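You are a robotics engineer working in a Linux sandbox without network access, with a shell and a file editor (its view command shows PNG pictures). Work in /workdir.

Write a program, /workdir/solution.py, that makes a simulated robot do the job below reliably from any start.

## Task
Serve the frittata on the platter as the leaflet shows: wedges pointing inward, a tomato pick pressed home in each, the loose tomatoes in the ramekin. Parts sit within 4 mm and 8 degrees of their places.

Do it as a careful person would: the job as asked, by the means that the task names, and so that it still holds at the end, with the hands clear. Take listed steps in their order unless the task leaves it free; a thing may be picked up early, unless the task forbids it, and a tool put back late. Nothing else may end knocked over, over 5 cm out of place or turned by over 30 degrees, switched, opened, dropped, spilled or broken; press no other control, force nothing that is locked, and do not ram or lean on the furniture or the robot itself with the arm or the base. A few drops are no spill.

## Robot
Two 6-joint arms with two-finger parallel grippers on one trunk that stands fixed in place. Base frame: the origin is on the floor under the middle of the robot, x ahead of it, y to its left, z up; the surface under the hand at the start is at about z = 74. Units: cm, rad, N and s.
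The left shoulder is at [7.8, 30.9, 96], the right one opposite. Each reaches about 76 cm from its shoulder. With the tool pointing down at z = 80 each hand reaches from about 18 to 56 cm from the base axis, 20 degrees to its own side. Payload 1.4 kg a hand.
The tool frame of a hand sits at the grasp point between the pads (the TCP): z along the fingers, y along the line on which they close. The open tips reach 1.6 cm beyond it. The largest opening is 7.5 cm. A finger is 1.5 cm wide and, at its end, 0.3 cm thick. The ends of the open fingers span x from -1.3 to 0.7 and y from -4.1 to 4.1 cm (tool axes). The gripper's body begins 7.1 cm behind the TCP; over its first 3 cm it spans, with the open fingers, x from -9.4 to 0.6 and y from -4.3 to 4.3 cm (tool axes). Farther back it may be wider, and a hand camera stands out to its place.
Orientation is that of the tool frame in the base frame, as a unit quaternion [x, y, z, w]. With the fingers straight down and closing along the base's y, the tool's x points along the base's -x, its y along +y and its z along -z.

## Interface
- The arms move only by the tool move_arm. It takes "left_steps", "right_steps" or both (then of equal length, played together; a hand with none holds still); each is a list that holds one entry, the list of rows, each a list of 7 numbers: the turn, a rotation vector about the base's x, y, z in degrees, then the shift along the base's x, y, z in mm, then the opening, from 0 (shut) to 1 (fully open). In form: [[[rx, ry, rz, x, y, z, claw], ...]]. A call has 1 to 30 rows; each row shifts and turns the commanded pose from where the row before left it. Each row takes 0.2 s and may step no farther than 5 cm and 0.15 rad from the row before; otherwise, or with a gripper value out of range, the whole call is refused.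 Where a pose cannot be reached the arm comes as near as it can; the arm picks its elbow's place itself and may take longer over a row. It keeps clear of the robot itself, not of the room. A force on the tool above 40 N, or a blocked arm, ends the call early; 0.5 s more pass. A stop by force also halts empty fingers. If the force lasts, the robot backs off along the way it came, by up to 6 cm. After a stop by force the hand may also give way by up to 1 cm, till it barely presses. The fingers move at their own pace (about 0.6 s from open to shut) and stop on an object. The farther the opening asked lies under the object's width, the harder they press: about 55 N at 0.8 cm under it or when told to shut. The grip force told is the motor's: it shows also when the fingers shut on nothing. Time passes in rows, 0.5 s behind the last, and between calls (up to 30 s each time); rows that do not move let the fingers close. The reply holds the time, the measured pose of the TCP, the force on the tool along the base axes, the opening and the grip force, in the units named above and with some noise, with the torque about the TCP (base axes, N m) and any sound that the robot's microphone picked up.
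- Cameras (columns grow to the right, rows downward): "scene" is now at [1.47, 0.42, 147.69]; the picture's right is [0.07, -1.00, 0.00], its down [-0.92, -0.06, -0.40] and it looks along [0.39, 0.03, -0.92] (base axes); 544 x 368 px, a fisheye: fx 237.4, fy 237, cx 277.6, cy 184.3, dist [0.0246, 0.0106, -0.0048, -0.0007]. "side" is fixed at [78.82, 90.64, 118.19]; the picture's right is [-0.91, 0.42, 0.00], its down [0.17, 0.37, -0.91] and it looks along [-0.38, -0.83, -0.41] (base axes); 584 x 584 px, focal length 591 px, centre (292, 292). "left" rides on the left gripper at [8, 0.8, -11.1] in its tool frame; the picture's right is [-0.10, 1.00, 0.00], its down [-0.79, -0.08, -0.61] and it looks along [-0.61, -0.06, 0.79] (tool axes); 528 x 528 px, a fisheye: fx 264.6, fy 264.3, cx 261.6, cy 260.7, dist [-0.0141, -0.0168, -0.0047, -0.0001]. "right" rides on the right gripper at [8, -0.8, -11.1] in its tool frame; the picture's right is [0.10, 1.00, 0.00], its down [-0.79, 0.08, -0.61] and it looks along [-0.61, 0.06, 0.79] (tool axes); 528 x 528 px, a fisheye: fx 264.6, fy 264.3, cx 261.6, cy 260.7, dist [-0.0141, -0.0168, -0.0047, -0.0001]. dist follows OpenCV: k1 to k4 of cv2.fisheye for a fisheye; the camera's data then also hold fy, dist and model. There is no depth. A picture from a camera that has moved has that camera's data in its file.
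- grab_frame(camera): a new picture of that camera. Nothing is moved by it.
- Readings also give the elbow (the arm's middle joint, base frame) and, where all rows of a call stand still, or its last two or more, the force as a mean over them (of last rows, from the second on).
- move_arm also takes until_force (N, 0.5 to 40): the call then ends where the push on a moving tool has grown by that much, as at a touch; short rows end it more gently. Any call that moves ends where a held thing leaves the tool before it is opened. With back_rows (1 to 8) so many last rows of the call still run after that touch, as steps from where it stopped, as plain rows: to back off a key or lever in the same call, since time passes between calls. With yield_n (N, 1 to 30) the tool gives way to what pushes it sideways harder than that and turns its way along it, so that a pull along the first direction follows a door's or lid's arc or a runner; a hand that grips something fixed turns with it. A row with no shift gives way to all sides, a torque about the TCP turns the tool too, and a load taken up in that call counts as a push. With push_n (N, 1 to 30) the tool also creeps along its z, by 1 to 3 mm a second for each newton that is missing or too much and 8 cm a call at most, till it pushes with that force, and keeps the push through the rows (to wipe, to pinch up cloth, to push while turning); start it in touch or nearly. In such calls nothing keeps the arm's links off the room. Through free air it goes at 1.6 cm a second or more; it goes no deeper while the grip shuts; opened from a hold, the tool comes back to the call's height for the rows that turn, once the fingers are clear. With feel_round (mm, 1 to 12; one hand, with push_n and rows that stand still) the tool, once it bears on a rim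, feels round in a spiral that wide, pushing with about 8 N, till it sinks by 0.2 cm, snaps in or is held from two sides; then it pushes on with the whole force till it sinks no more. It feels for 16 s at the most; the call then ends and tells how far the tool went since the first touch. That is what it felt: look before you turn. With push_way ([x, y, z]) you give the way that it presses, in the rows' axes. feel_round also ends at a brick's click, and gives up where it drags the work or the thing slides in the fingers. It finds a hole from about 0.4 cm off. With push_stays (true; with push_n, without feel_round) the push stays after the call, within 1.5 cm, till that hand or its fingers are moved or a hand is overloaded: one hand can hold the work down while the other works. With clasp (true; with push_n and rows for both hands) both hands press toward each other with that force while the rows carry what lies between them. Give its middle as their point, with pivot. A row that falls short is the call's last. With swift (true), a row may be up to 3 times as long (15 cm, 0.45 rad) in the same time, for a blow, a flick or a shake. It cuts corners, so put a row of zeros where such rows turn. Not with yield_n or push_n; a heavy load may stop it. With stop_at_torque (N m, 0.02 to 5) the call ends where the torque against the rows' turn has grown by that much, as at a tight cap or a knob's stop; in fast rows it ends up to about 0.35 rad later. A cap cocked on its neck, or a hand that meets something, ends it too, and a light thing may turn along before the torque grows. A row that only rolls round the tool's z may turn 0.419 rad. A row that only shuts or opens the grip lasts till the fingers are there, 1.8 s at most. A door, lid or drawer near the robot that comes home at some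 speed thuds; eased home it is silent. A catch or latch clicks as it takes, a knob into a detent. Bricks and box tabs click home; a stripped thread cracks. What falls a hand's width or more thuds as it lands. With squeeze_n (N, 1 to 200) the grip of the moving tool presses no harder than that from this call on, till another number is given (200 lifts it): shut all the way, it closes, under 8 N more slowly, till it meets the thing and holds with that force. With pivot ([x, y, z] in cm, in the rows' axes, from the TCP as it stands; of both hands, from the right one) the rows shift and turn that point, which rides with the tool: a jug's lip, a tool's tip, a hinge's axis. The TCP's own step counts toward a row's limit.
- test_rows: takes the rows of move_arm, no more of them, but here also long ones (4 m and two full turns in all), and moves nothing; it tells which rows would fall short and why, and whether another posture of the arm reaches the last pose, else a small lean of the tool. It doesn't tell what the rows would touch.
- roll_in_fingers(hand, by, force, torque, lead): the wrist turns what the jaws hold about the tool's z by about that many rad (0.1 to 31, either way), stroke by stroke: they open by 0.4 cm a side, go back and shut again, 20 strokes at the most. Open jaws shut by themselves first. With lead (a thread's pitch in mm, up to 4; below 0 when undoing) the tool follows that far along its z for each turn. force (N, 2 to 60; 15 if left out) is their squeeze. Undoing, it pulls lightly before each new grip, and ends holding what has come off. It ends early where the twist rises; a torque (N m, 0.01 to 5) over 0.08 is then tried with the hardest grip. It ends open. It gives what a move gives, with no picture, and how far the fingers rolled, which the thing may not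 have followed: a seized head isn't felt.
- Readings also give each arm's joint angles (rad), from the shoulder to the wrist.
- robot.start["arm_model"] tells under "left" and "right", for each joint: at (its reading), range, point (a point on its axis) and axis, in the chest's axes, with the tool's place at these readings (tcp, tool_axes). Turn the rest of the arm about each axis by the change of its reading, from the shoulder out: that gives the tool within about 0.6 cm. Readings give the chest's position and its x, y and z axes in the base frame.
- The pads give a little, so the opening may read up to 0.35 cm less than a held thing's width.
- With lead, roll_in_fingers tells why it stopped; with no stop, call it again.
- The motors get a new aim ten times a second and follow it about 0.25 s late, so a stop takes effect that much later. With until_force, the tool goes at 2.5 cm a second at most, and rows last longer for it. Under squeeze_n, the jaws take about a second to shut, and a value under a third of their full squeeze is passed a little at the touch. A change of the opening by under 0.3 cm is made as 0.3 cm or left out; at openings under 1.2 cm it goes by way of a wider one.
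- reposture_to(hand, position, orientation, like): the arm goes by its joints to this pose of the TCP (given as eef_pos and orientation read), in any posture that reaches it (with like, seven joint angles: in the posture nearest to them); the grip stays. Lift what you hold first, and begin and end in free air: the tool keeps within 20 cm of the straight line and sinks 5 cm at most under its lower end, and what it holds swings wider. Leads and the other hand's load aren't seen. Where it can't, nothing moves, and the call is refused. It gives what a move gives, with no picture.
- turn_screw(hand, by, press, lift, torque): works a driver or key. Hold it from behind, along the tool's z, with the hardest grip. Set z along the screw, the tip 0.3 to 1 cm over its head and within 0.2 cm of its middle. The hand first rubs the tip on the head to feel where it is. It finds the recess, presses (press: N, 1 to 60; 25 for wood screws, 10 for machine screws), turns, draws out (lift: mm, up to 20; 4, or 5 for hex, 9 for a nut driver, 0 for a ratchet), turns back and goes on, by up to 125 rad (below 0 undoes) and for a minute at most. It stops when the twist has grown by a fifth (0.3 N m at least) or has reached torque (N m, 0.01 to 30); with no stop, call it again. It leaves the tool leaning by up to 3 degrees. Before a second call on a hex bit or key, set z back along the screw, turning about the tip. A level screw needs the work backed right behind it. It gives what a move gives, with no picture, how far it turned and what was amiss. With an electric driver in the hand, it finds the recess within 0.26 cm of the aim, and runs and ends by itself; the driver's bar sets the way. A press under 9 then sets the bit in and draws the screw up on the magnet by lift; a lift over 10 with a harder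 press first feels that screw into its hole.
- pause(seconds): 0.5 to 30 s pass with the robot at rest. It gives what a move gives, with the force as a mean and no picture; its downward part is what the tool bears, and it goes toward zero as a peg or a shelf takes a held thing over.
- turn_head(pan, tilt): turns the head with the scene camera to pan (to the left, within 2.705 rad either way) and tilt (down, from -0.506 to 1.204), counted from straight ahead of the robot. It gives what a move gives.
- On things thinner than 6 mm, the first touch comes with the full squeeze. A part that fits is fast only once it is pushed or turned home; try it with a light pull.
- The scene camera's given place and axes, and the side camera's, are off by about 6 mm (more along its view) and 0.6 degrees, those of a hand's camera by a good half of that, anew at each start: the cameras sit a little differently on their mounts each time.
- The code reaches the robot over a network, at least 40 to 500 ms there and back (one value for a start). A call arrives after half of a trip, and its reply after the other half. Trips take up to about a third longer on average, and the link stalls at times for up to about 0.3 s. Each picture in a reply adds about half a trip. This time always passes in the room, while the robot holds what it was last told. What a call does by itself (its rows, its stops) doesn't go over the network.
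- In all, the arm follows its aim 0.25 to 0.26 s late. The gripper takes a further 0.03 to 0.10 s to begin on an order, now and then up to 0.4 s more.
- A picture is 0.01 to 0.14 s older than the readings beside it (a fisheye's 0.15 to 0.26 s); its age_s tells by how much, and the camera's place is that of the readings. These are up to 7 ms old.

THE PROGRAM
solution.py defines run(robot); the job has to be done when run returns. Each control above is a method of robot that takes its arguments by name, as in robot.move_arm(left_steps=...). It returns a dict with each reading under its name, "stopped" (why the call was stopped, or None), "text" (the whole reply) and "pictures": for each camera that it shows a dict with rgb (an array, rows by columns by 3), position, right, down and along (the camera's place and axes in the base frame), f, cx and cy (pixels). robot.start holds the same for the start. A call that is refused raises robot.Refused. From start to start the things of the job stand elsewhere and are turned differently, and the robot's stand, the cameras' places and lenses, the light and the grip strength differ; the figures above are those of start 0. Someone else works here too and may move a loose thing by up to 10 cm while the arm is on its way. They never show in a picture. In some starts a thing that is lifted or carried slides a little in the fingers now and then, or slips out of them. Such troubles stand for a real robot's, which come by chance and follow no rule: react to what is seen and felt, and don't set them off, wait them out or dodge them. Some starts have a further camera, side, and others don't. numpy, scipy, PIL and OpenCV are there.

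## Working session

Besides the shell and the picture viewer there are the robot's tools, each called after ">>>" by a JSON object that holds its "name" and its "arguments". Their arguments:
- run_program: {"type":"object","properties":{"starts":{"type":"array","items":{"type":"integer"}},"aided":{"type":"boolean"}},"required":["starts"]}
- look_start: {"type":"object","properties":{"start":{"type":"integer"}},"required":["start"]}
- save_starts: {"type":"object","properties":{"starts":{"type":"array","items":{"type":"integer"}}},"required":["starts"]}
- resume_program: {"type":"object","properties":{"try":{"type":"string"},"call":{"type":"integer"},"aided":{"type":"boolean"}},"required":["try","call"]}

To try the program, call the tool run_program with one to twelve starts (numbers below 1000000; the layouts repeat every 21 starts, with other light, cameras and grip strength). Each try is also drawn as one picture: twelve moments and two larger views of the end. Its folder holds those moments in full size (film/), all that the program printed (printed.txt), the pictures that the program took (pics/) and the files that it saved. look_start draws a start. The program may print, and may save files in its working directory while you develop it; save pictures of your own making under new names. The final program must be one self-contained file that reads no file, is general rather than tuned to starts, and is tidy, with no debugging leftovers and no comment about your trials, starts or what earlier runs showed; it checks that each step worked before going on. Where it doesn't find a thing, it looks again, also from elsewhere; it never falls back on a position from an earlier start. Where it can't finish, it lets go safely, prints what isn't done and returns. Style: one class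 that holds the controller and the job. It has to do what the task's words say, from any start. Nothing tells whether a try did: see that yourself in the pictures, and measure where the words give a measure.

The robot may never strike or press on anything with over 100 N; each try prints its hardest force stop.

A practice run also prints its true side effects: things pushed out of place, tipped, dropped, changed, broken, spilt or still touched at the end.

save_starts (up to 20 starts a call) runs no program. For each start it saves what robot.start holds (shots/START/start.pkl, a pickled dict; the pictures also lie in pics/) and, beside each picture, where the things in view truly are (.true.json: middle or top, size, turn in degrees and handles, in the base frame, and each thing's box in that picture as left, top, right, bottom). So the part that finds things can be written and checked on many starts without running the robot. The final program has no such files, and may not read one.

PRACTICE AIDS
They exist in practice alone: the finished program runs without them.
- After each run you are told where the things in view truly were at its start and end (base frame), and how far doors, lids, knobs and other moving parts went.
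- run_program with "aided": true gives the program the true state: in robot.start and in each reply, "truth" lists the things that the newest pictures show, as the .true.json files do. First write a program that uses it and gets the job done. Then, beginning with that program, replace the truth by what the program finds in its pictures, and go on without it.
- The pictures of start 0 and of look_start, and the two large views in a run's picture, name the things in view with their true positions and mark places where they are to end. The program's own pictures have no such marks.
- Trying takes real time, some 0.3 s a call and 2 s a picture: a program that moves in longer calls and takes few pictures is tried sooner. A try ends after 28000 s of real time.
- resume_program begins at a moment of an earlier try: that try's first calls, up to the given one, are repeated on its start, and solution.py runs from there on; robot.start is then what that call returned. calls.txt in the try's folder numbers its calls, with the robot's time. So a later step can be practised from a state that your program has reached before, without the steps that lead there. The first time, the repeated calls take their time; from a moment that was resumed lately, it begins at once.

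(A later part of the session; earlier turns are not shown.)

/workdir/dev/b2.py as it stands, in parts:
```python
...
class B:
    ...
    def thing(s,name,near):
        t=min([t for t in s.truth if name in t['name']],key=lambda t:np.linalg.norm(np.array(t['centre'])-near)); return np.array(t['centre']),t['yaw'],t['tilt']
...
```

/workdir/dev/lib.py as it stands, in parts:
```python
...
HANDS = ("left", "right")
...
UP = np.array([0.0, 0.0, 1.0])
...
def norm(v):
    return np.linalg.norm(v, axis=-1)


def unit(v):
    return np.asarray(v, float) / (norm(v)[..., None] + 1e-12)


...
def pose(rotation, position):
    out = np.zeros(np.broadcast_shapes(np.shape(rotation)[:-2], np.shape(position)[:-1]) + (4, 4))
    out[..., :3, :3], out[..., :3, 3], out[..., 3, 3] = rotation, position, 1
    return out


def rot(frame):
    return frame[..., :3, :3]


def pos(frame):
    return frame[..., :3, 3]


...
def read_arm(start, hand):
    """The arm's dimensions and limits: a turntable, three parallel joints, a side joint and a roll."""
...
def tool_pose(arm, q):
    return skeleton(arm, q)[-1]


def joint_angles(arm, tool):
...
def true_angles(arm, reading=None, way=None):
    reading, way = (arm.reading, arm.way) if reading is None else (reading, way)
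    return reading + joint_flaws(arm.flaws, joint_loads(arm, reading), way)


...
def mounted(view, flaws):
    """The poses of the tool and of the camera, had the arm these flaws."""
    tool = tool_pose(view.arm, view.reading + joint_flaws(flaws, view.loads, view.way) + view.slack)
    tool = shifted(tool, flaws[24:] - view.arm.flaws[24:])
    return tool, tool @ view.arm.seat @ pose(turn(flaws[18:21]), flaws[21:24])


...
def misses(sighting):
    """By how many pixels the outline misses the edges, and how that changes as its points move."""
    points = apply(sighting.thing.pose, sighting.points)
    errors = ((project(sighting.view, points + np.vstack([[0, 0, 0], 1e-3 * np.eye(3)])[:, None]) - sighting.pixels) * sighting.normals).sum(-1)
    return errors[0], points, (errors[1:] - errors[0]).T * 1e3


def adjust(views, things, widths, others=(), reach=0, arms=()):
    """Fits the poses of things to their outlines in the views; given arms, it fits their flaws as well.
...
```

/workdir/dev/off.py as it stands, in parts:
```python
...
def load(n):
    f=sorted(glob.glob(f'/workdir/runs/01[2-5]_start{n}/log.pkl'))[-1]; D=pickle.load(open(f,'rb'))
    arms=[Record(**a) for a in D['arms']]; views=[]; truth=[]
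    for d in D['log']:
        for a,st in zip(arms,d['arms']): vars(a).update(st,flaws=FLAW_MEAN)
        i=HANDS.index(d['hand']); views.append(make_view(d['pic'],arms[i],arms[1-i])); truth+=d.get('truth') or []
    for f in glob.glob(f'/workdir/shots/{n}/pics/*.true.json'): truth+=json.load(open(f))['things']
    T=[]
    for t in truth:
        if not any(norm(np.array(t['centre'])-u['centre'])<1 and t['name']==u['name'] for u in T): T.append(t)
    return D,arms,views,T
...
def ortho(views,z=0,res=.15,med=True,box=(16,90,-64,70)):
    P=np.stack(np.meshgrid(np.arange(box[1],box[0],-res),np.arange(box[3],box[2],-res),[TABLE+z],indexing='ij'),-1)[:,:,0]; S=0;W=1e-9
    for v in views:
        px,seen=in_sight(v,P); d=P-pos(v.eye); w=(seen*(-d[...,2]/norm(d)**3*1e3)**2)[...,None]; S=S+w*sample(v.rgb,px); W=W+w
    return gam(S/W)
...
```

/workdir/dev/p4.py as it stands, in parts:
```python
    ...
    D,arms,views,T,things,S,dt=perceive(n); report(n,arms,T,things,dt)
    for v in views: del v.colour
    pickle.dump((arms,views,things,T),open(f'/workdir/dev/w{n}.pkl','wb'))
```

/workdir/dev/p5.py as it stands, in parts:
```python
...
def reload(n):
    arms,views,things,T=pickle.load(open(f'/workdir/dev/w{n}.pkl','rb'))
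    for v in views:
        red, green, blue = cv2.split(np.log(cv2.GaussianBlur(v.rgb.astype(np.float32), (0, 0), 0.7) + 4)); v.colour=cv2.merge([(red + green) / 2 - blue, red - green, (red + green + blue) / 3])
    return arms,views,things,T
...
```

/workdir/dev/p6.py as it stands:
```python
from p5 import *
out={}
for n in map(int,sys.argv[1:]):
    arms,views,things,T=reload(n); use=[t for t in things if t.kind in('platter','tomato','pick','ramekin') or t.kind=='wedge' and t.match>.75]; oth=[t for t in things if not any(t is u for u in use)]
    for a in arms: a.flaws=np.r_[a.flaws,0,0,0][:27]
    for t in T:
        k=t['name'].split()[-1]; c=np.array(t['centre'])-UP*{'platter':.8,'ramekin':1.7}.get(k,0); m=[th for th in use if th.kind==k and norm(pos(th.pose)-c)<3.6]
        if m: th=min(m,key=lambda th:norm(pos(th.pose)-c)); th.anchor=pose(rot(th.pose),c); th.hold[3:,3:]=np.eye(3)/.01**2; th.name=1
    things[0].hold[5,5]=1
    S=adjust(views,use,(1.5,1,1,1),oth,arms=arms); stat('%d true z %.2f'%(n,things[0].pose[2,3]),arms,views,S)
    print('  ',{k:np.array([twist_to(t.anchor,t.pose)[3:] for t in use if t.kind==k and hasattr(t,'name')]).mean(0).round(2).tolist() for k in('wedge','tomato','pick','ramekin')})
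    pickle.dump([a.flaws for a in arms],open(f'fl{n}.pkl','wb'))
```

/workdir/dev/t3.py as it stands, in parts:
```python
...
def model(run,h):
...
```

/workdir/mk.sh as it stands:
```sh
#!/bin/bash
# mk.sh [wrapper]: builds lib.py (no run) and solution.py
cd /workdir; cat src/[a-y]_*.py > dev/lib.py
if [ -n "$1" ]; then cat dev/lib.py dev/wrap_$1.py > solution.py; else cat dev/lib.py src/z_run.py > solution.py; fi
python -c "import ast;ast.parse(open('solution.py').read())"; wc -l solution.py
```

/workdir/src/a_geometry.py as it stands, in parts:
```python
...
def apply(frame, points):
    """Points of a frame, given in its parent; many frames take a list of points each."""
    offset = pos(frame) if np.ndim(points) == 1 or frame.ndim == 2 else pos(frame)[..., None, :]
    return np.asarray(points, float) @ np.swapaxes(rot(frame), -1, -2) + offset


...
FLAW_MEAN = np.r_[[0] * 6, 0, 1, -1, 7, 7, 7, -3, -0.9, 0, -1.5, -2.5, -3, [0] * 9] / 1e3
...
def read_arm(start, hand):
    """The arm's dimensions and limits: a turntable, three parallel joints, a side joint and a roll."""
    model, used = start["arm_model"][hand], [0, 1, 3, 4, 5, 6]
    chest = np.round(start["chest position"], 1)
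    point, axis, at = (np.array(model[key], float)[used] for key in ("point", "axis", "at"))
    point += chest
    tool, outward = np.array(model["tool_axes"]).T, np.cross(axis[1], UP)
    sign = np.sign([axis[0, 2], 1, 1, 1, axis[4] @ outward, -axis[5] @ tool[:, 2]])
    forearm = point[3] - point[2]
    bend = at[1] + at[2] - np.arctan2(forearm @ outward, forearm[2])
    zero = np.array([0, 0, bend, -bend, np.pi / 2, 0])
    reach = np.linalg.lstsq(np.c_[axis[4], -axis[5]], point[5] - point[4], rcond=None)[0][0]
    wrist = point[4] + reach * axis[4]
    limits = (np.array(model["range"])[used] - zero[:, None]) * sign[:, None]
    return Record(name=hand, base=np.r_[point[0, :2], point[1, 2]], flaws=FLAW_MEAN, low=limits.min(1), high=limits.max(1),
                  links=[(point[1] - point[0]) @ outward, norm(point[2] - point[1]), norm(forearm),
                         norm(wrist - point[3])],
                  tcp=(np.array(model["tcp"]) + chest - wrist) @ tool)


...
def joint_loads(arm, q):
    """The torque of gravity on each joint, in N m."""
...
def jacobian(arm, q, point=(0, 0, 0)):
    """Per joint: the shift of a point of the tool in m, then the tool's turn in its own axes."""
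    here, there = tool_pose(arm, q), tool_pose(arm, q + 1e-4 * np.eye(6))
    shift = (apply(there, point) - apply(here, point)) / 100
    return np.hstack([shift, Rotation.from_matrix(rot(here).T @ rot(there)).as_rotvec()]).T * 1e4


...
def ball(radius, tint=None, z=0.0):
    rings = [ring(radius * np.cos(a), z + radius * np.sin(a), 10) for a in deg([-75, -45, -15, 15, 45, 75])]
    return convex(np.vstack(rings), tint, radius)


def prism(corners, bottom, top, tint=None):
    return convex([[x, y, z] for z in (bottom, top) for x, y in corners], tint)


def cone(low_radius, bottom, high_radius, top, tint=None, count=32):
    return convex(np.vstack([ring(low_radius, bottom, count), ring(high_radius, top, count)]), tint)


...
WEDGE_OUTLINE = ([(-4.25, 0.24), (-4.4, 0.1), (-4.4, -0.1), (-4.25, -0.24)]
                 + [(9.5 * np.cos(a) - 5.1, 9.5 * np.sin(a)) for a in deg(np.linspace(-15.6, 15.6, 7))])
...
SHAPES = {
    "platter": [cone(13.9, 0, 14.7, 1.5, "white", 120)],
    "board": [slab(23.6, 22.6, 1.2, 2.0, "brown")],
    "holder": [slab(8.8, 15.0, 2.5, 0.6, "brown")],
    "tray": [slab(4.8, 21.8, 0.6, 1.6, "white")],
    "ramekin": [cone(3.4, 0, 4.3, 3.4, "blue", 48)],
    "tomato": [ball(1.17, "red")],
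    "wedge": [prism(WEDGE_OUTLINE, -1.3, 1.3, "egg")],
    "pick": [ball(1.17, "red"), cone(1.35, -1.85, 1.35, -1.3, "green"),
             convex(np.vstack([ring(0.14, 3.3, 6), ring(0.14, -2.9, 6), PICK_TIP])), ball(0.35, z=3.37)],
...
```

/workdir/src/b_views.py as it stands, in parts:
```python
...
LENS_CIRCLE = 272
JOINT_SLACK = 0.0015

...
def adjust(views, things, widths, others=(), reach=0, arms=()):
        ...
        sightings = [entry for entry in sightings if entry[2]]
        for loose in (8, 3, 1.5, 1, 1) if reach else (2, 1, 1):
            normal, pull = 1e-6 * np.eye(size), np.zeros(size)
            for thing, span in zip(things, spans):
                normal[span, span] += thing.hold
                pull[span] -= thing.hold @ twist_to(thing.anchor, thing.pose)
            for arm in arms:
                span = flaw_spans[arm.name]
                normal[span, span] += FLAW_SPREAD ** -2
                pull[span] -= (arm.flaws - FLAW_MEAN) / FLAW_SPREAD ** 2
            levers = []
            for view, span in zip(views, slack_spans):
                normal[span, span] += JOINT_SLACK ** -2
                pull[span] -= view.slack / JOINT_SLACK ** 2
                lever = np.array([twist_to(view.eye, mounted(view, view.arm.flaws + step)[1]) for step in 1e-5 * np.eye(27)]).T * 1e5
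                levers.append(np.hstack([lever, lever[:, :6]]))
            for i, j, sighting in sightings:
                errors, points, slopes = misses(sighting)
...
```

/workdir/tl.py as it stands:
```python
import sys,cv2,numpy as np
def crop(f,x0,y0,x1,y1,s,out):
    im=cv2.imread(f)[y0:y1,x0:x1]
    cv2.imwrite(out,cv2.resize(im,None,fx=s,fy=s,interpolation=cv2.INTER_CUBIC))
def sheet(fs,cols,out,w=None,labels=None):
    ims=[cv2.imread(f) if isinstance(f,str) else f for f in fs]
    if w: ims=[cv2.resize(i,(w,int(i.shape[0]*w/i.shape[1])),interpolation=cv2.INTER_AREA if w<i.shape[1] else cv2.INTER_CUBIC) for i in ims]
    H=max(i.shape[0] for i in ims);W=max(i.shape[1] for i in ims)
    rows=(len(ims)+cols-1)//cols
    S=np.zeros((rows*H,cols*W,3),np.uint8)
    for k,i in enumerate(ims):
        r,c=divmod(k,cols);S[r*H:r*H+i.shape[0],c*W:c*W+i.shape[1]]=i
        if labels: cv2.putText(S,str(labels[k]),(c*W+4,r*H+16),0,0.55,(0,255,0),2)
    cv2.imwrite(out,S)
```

```bash
cd /workdir/dev; sed -i 's/\[10\]\*3\]/[10]*6]/' p5.py; cat > fls.py <<'E'
import pickle,numpy as np
np.set_printoptions(precision=1,suppress=True,linewidth=220)
F=np.array([pickle.load(open(f'/workdir/dev/fl{n}.pkl','rb')) for n in range(11)])*np.r_[[1e3]*21,[10]*6]
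for i in (0,1): print(F[:,i].mean(0)); print(F[:,i].std(0))
print(np.hstack([F[:,0][:,[0,1,2,3,4,5,24,25,26]],F[:,1][:,[0,1,2,3,4,5,24,25,26]]]))
E
(python p6.py 0 1 2 3 4 5 > /tmp/o1 2>&1 & python p6.py 6 7 8 9 10 > /tmp/o2 2>&1; wait); cat /tmp/o1 /tmp/o2 | sed 's/np.float64//g' | grep -v '^     \['; python fls.py
```

```text
0 true z 74.17 med 0.280 slack [1.13 1.27 0.99 1.08 2.71 1.43] chi 141.0 [(21.0), (8.0)]
   {'wedge': [0.0, 0.0, 0.0], 'tomato': [-0.0, -0.0, 0.01], 'pick': [-0.0, 0.0, 0.0], 'ramekin': [-0.02, 0.01, -0.04]}
1 true z 74.19 med 0.205 slack [1.06 1.45 1.08 1.17 2.16 1.3 ] chi 119.0 [(12.0), (13.0)]
   {'wedge': [-0.0, 0.0, -0.0], 'tomato': [0.0, -0.0, 0.0], 'pick': [0.0, 0.0, 0.0], 'ramekin': [-0.01, -0.01, -0.01]}
2 true z 74.19 med 0.266 slack [1.18 1.16 1.03 1.45 2.31 1.21] chi 124.0 [(25.0), (11.0)]
   {'wedge': [0.0, 0.0, -0.0], 'tomato': [0.0, -0.0, 0.0], 'pick': [-0.0, -0.0, -0.0], 'ramekin': [-0.01, -0.0, -0.01]}
3 true z 74.16 med 0.268 slack [0.84 0.81 0.96 1.31 1.67 1.08] chi 78.0 [(18.0), (11.0)]
   {'wedge': [-0.0, 0.0, -0.0], 'tomato': [0.0, 0.0, 0.0], 'pick': [0.0, -0.0, 0.0], 'ramekin': [-0.01, -0.0, -0.02]}
4 true z 74.21 med 0.242 slack [1.24 1.6  1.2  1.49 1.62 1.36] chi 120.0 [(10.0), (21.0)]
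   {'wedge': [0.0, 0.01, -0.0], 'tomato': [-0.0, -0.0, -0.0], 'pick': [0.0, -0.01, 0.0], 'ramekin': [-0.01, 0.0, -0.01]}
5 true z 74.19 med 0.260 slack [1.15 1.07 0.82 0.98 2.05 1.18] chi 95.0 [(15.0), (12.0)]
   {'wedge': [0.0, 0.0, 0.0], 'tomato': [0.0, -0.01, 0.0], 'pick': [-0.0, 0.0, 0.0], 'ramekin': [-0.01, -0.01, -0.02]}
6 true z 74.16 med 0.265 slack [1.19 1.38 0.94 0.88 1.97 1.52] chi 109.0 [(25.0), (10.0)]
   {'wedge': [0.0, 0.01, 0.0], 'tomato': [0.0, -0.01, 0.0], 'pick': [-0.01, 0.0, -0.0], 'ramekin': [-0.01, -0.01, -0.01]}
7 true z 74.21 med 0.304 slack [1.41 1.14 0.9  1.05 2.84 1.36] chi 148.0 [(34.0), (11.0)]
   {'wedge': [-0.0, 0.01, 0.0], 'tomato': [0.0, 0.01, 0.0], 'pick': [-0.0, -0.01, -0.0], 'ramekin': [-0.01, -0.01, -0.02]}
8 true z 74.20 med 0.280 slack [0.94 1.15 0.85 0.94 1.97 0.93] chi 84.0 [(9.0), (11.0)]
   {'wedge': [0.0, 0.0, -0.0], 'tomato': [-0.01, -0.0, 0.0], 'pick': [0.0, -0.0, 0.0], 'ramekin': [-0.01, -0.01, -0.01]}
9 true z 74.20 med 0.308 slack [1.2  1.3  0.89 0.99 2.82 1.34] chi 143.0 [(29.0), (8.0)]
   {'wedge': [-0.0, 0.0, -0.0], 'tomato': [0.0, -0.0, 0.01], 'pick': [-0.0, -0.0, 0.0], 'ramekin': [-0.02, -0.0, -0.02]}
10 true z 74.20 med 0.291 slack [1.07 1.2  0.92 1.1  1.93 1.46] chi 103.0 [(21.0), (15.0)]
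   {'wedge': [-0.0, 0.0, -0.0], 'tomato': [-0.0, -0.0, 0.0], 'pick': [-0.0, -0.0, 0.0], 'ramekin': [-0.0, 0.01, -0.01]}
[ -0.9  -1.8  -5.  -12.1  15.5   2.9   0.    0.8  -0.3   4.   -5.8   7.1  -4.3  -1.4   0.2  -2.6  -2.9  -3.9  -4.1  -2.8  -2.8   1.3   2.4  -0.   -4.8  -1.4  -0.5]
[ 7.1  3.1  4.6 26.9 24.3 23.9  0.   0.2  0.3  1.7  3.9  0.3  0.5  0.2  0.3  0.4  0.4  0.7  3.3  2.7  2.5  2.5  2.3  3.9  7.5  2.1  1.2]
[  1.   -8.8  -0.6 -10.3 -11.2  -0.8   0.    0.9  -0.    7.6   6.9   7.4  -3.5  -1.7   0.   -1.5  -1.3  -3.9  -2.4  -0.1   0.2  -0.8   1.9  -1.   -3.   -0.1  -2.5]
[ 5.9  2.3  7.  37.4 19.  31.1  0.   0.2  0.4  1.9  2.2  0.2  0.2  0.5  0.5  0.4  0.6  0.5  3.7  3.7  2.8  1.6  1.2  4.4 10.3  1.9  1.2]
[[  4.1  -1.3 -10.6 -24.   -0.   20.5  -8.5   0.7  -0.9  -2.2  -9.5   6.8 -39.9  -0.1   0.6  -7.8   0.7  -1.5]
 [ -9.1  -2.1  -5.   24.3  39.4 -21.5   4.4  -3.8  -1.5  -0.6 -12.4   2.    0.6  -2.2 -15.2   0.3  -1.7  -3.3]
 [ 12.7  -0.3  -4.4 -14.1 -25.2 -13.2  -5.2  -0.6  -0.9  -2.4  -7.4 -10.5 -54.7   8.6 -12.3 -16.3  -3.2  -3.2]
 [ -4.7  -6.8  -3.6 -11.8  33.1  27.2  -3.3  -1.9  -1.3  -0.6  -8.7  -1.5  33.1   0.2  12.3   8.7   0.1  -4.3]
 [ -2.   -6.3  -1.4 -36.7  16.8  24.7 -11.1  -0.2   0.   -4.4  -6.7 -17.9 -96.6  -2.2 -30.  -28.5  -2.2  -2.6]
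 [  6.6  -5.1  -3.3  23.3 -13.3  13.4   3.7   0.7  -2.5   2.1  -5.8  -1.1  22.  -12.2 -43.2   4.3  -2.3  -3.4]
 [-13.8   2.9 -11.4   4.7  66.6 -35.9  -2.3  -6.6  -0.7  -9.1  -6.2   2.7  15.2  13.1  35.7   3.6   0.5  -1.5]
 [  2.9   0.1  -4.  -13.6   7.7 -17.4  -5.   -1.8   0.2   2.5  -9.5   3.4 -11.4 -16.8   5.2  -2.6   1.1  -1. ]
 [ -5.1   3.   -0.3 -30.   26.5  -4.3  -7.6  -2.4   2.3  12.5 -10.4   3.1  21.6 -47.3 -34.9   4.5   0.9  -3.4]
 [ -0.1  -1.2   1.8  14.   13.6  46.3   3.8   0.9  -0.3  10.1  -7.    5.2 -11.  -45.6   4.4   0.4   2.   -0.1]
 [ -0.9  -2.9 -13.5 -69.8   5.5  -7.6 -22.4  -0.7   0.2   3.5 -13.    0.8   8.2 -19.1  69.2   0.7   3.1  -2.7]]
```

```bash
cd /workdir/dev; cat > p7.py <<'E'
from off import *
E=[]
for n in range(11):
    s=pickle.load(open(f'/workdir/shots/{n}/start.pkl','rb')); F=pickle.load(open(f'fl{n}.pkl','rb')); row=[]
    for h,f in zip(HANDS,F):
        a=read_arm(s,h); T=pose(Rotation.from_quat(s[h+'_orientation']).as_matrix(),s[h+'_eef_pos']); q=joint_angles(a,T); a.flaws=f
        row+=list(pos(tool_pose(a,true_angles(a,q,np.zeros(6))))-pos(T))
    E.append(row)
print(np.array(E))
E
python p7.py
cat > p8.py <<'E'
from p5 import *
import lib
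# residual of outline per kind / region after truth-anchored calibration
acc={}
for n in (1,3,5,8,10,2):
    arms,views,things,T=reload(n); use=[t for t in things if t.kind in('tomato','pick','ramekin','platter') or t.kind=='wedge' and t.match>.75]; oth=[t for t in things if not any(t is u for u in use)]
    for a,f in zip(arms,pickle.load(open(f'fl{n}.pkl','rb'))): a.flaws=f
    for v in views: v.slack*=0; v.tool,v.eye=mounted(v,v.arm.flaws)
    for t in T:
        k=t['name'].split()[-1]; c=np.array(t['centre'])-UP*{'platter':.8,'ramekin':1.7}.get(k,0); m=[th for th in use if th.kind==k and norm(pos(th.pose)-c)<3.6]
        if m: th=min(m,key=lambda th:norm(pos(th.pose)-c)); th.pose=th.anchor=pose(rot(th.pose),c+(k=='platter')*.19*UP); th.hold[3:,3:]=np.eye(3)/.01**2; th.name=1
    things[0].hold[5,5]=1
    S=adjust(views,use,(3,2,1,1),oth,arms=arms)
    for *_,s in S:
        e,P,sl=misses(s); ok=(s.strength>.1)&(abs(e)<2.5); loc=s.points[ok]; g=sl[ok]@rot(s.thing.pose); k=s.thing.kind
        if not hasattr(s.thing,'name'): continue
        dz=s.thing.pose[2,3]-74 if k=='platter' else 0
        acc.setdefault(k,[]).append(np.c_[loc,g,e[ok]-dz*g[:,2]])
def solve(tag,A,e):
    w=np.ones(len(e))
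    for _ in range(10): x=np.linalg.lstsq(A*w[:,None],-e*w,rcond=None)[0]; w=1/np.sqrt(1+((e+A@x)/.5)**2)
    print(tag,len(e),x.round(3),'med %.2f -> %.2f'%(np.median(abs(e)),np.median(abs(e+A@x))))
for k,a in acc.items():
    a=np.vstack(a); P,g,e=a[:,:3],a[:,3:6],a[:,6]; rad=(unit(P*[1,1,0])*g).sum(1)
    if k in('platter','ramekin'):
        top=P[:,2]>1.3; solve(k+' top dr dz',np.c_[rad,g[:,2]][top],e[top]); lo=P[:,2]<.1; solve(k+' low dr dz',np.c_[rad,g[:,2]][lo],e[lo])
    if k=='tomato': solve('tomato r, px',np.c_[(unit(P)*g).sum(1),np.ones(len(e))],e); solve('tomato r',np.c_[(unit(P)*g).sum(1)],e)
    if k=='pick':
        b=abs(norm(P)-1.17)<.01; solve('pick ball rxy, rz, dz',np.c_[(P*g)[:,:2].sum(1)/1.17,(P*g)[:,2]/1.17,g[:,2]][b],e[b]); solve('cuc r top bottom',np.c_[rad,g[:,2]*(P[:,2]>-1.5),g[:,2]*(P[:,2]<-1.5)][~b],e[~b])
    if k=='wedge':
        back=P[:,0]>4.03; side=np.sign(P[:,1])*g[:,1]; solve('wedge back, tip, side tip, side back, top, bottom',np.c_[g[:,0]*back,g[:,0]*(P[:,0]<-4.2),side*(4.4-P[:,0])/8.8,side*(4.4+P[:,0])/8.8,g[:,2]*(P[:,2]>1.29),g[:,2]*(P[:,2]<-1.29)],e)
E
python p8.py
```

```text
[[-0.16  0.44 -0.07  0.05  0.18 -0.29]
 [-0.06  0.01  0.11 -0.03 -0.14 -0.18]
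 [ 0.02  0.03 -0.11 -0.05 -0.47 -0.16]
 [ 0.    0.19 -0.05  0.15  0.08 -0.16]
 [-0.3  -0.72 -0.01 -0.21 -0.64 -0.25]
 [-0.01 -0.2  -0.06  0.01 -0.39 -0.19]
 [-0.28  0.27  0.21 -0.02 -0.21 -0.1 ]
 [-0.03 -0.28 -0.13 -0.08 -0.12 -0.14]
 [-0.02 -0.58 -0.06 -0.02 -0.24 -0.16]
 [-0.04 -0.08 -0.09  0.25 -0.28 -0.14]
 [-0.29  0.75  0.04 -0.1  -0.22 -0.06]]
platter top dr dz 7665 [0.01 0.16] med 0.55 -> 0.18
platter low dr dz 2982 [-0.03  0.2 ] med 1.41 -> 0.35
tomato r, px 8183 [ 0.02 -0.09] med 0.16 -> 0.16
tomato r 8183 [0.01] med 0.16 -> 0.16
pick ball rxy, rz, dz 6848 [ 0.02 -0.02 -0.01] med 0.24 -> 0.24
cuc r top bottom 4430 [-0.02  0.03  0.04] med 0.41 -> 0.34
wedge back, tip, side tip, side back, top, bottom 29414 [-0.02  0.04 -0.   -0.01 -0.03  0.06] med 0.32 -> 0.28
ramekin top dr dz 3554 [ 0.01 -0.05] med 0.31 -> 0.26
ramekin low dr dz 1847 [0.08 0.07] med 0.22 -> 0.21
```

```bash
cd /workdir && python - <<'E'
import re
s=open('src/a_geometry.py').read()
s=re.sub(r'FLAW_MEAN = .*\nFLAW_SPREAD = .*\n','''FLAW_MEAN = np.r_[0, -5, -3, -10, 0, 0, 0, 0.85, -0.15, 6, 0, 7, -3.9, -1.5, 0, -2, -2.1, -3.9, [0] * 9] / 1e3
FLAW_SPREAD = np.r_[8, 8, 8, 35, 30, 30, 0.1, 0.5, 0.6, 3, 8, 5, [1] * 6, [5] * 3, [300] * 3, [3000] * 3] / 1e3
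''',s)
s=s.replace('''    return Record(name=hand, base=np.r_[point[0, :2], point[1, 2]], flaws=FLAW_MEAN, low=limits.min(1), high=limits.max(1),
                  links=[(point[1] - point[0]) @ outward, norm(point[2] - point[1]), norm(forearm),
                         norm(wrist - point[3])],
                  tcp=(np.array(model["tcp"]) + chest - wrist) @ tool)
''','''    arm = Record(name=hand, base=np.r_[point[0, :2], point[1, 2]], flaws=FLAW_MEAN, low=limits.min(1), high=limits.max(1),
                 links=[(point[1] - point[0]) @ outward, norm(point[2] - point[1]), norm(forearm), norm(wrist - point[3])],
                 tcp=(np.array(model["tcp"]) + chest - wrist) @ tool)
    # Whatever the flaws are, together they leave the fingertips within millimetres of their reading at the start.
    q = (at - zero) * sign
    lever = 100 * jacobian(arm, q)[:3]
    drift = np.hstack([lever, lever * joint_loads(arm, q), np.zeros((3, 12)), np.eye(3)])
    arm.flaws = arm.flaw_mean = np.r_[FLAW_MEAN[:24], -drift @ FLAW_MEAN]
    arm.flaw_hold = np.diag(FLAW_SPREAD ** -2) + drift.T @ drift / 0.3 ** 2
    return arm
''')
s=s.replace('cone(13.9, 0, 14.7, 1.5, "white", 120)','cone(13.87, 0.2, 14.71, 1.66, "white", 120)').replace('cone(3.4, 0, 4.3, 3.4, "blue", 48)','cone(3.48, 0.07, 4.31, 3.35, "blue", 48)')
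s=s.replace('prism(WEDGE_OUTLINE, -1.3, 1.3, "egg")','prism(WEDGE_OUTLINE, -1.25, 1.27, "egg")').replace('ball(1.17,','ball(1.18,').replace('cone(1.35, -1.85, 1.35, -1.3, "green")','cone(1.33, -1.82, 1.33, -1.28, "green")')
open('src/a_geometry.py','w').write(s)
s=open('src/b_views.py').read()
s=s.replace('''                normal[span, span] += FLAW_SPREAD ** -2
                pull[span] -= (arm.flaws - FLAW_MEAN) / FLAW_SPREAD ** 2''','''                normal[np.ix_(span, span)] += arm.flaw_hold
                pull[span] -= arm.flaw_hold @ (arm.flaws - arm.flaw_mean)''').replace("JOINT_SLACK = 0.0015","JOINT_SLACK = 0.002")
open('src/b_views.py','w').write(s)
s=open('dev/off.py').read()
s=s.replace("vars(a).update(st,flaws=FLAW_MEAN)","vars(a).update({k:st[k] for k in('seat','reading','way','gap')})").replace("arms=[Record(**a) for a in D['arms']]","arms=[read_arm(D['start'],h) for h in HANDS]")
s+='''
def topview(views,things,z=1.9,res=.12,box=(16,86,-60,56)):
    im=ortho(views,z,res,box=box)
    for t in things:
        for part in SHAPES[t.kind]:
            P=apply(t.pose,part.points); uv=np.c_[(box[3]-P[:,1]),(box[1]-P[:,0])]/res; cv2.polylines(im,[cv2.convexHull(np.int32(uv*16))],True,(255,255,0) if t.pose[2,2]>.98 or t.kind!='wedge' else (0,0,255),1,cv2.LINE_AA,4)
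        cv2.putText(im,'%.2f'%t.match,(int((box[3]-t.pose[1,3])/res)+8,int((box[1]-t.pose[0,3])/res)-8),0,.4,(255,0,0),1,cv2.LINE_AA)
    return im
'''
open('dev/off.py','w').write(s)
s=open('dev/p4.py').read()
s=s.replace("    for v in views: del v.colour","    cv2.imwrite(f'/workdir/v/top{n}.png',topview(views,things))\n    for v in views: del v.colour")
open('dev/p4.py','w').write(s)
E
./mk.sh survey; cd dev; (python p4.py 0 1 3 4  > /tmp/o1 2>&1 & python p4.py 5 6 7 9 > /tmp/o2 2>&1; wait); cat /tmp/o1 /tmp/o2; cd ..; python -c "
from tl import sheet
sheet([f'v/top{n}.png' for n in (0,1,6,7)],2,'v/a.png')"
```

```text
922 solution.py
   again
0 34s 21 truth 16 off [ 0.06 -0.44  0.  ] ang 0.1 scale 1.006 max [0.16 0.31 0.08] yaw 0.5 minmatch {'pla': 0.84, 'boa': 0.86, 'hol': 0.48, 'tra': 0.64, 'ram': 0.95, 'tom': 0.97, 'wed': 0.83, 'pic': 0.7} 
   again
1 34s 21 truth 16 off [-0.01  0.06 -0.01] ang -0.1 scale 1.002 max [0.18 0.18 0.22] yaw 0.4 minmatch {'pla': 0.87, 'boa': 0.44, 'hol': 0.46, 'tra': 0.65, 'ram': 0.98, 'tom': 0.69, 'wed': 0.59, 'pic': 0.67} [('wedge', [67.9, 21.1, 76.5])]
3 29s 21 truth 16 off [-0.04 -0.19 -0.01] ang -0.0 scale 1.004 max [0.18 0.18 0.08] yaw 0.5 minmatch {'pla': 0.89, 'boa': 0.47, 'hol': 0.49, 'tra': 0.62, 'ram': 0.97, 'tom': 0.99, 'wed': 0.63, 'pic': 0.7} [('wedge', [59.7, 10.2, 76.5])]
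   again
4 34s 21 truth 16 off [ 0.27  0.66 -0.01] ang -0.1 scale 1.004 max [0.11 0.24 0.05] yaw 1.0 minmatch {'pla': 0.87, 'boa': 0.77, 'hol': 0.48, 'tra': 0.77, 'ram': 0.99, 'tom': 0.74, 'wed': 0.84, 'pic': 0.5} 
5 32s 21 truth 17 off [-0.03  0.13 -0.02] ang 0.2 scale 1.005 max [0.19 0.29 0.22] yaw 0.6 minmatch {'pla': 0.9, 'boa': 0.85, 'hol': 0.46, 'tra': 0.65, 'ram': 0.98, 'tom': 0.68, 'wed': 0.65, 'pic': 0.73} [('wedge', [47.2, 22.0, 76.5])]
   again
6 33s 20 truth 16 off [ 0.2   0.04 -0.01] ang -0.3 scale 1.004 max [0.21 0.27 0.12] yaw 0.5 minmatch {'pla': 0.85, 'boa': 0.79, 'hol': 0.73, 'tra': 0.66, 'ram': 0.98, 'tom': 0.64, 'wed': 0.86, 'pic': 0.63} 
   again
7 35s 21 truth 16 off [ 0.08  0.18 -0.03] ang 0.1 scale 1.005 max [0.19 0.45 0.24] yaw 148.3 minmatch {'pla': 0.84, 'boa': 0.74, 'hol': 0.4, 'tra': 0.64, 'ram': 0.98, 'tom': 0.65, 'wed': 0.63, 'pic': 0.7} [('wedge', [44.4, 24.1, 76.5])]
9 31s 21 truth 16 off [-0.22  0.04 -0.02] ang 0.3 scale 1.005 max [0.17 0.3  0.15] yaw 0.5 minmatch {'pla': 0.81, 'boa': 0.78, 'hol': 0.38, 'tra': 0.6, 'ram': 0.95, 'tom': 0.92, 'wed': 0.81, 'pic': 0.69} 
```

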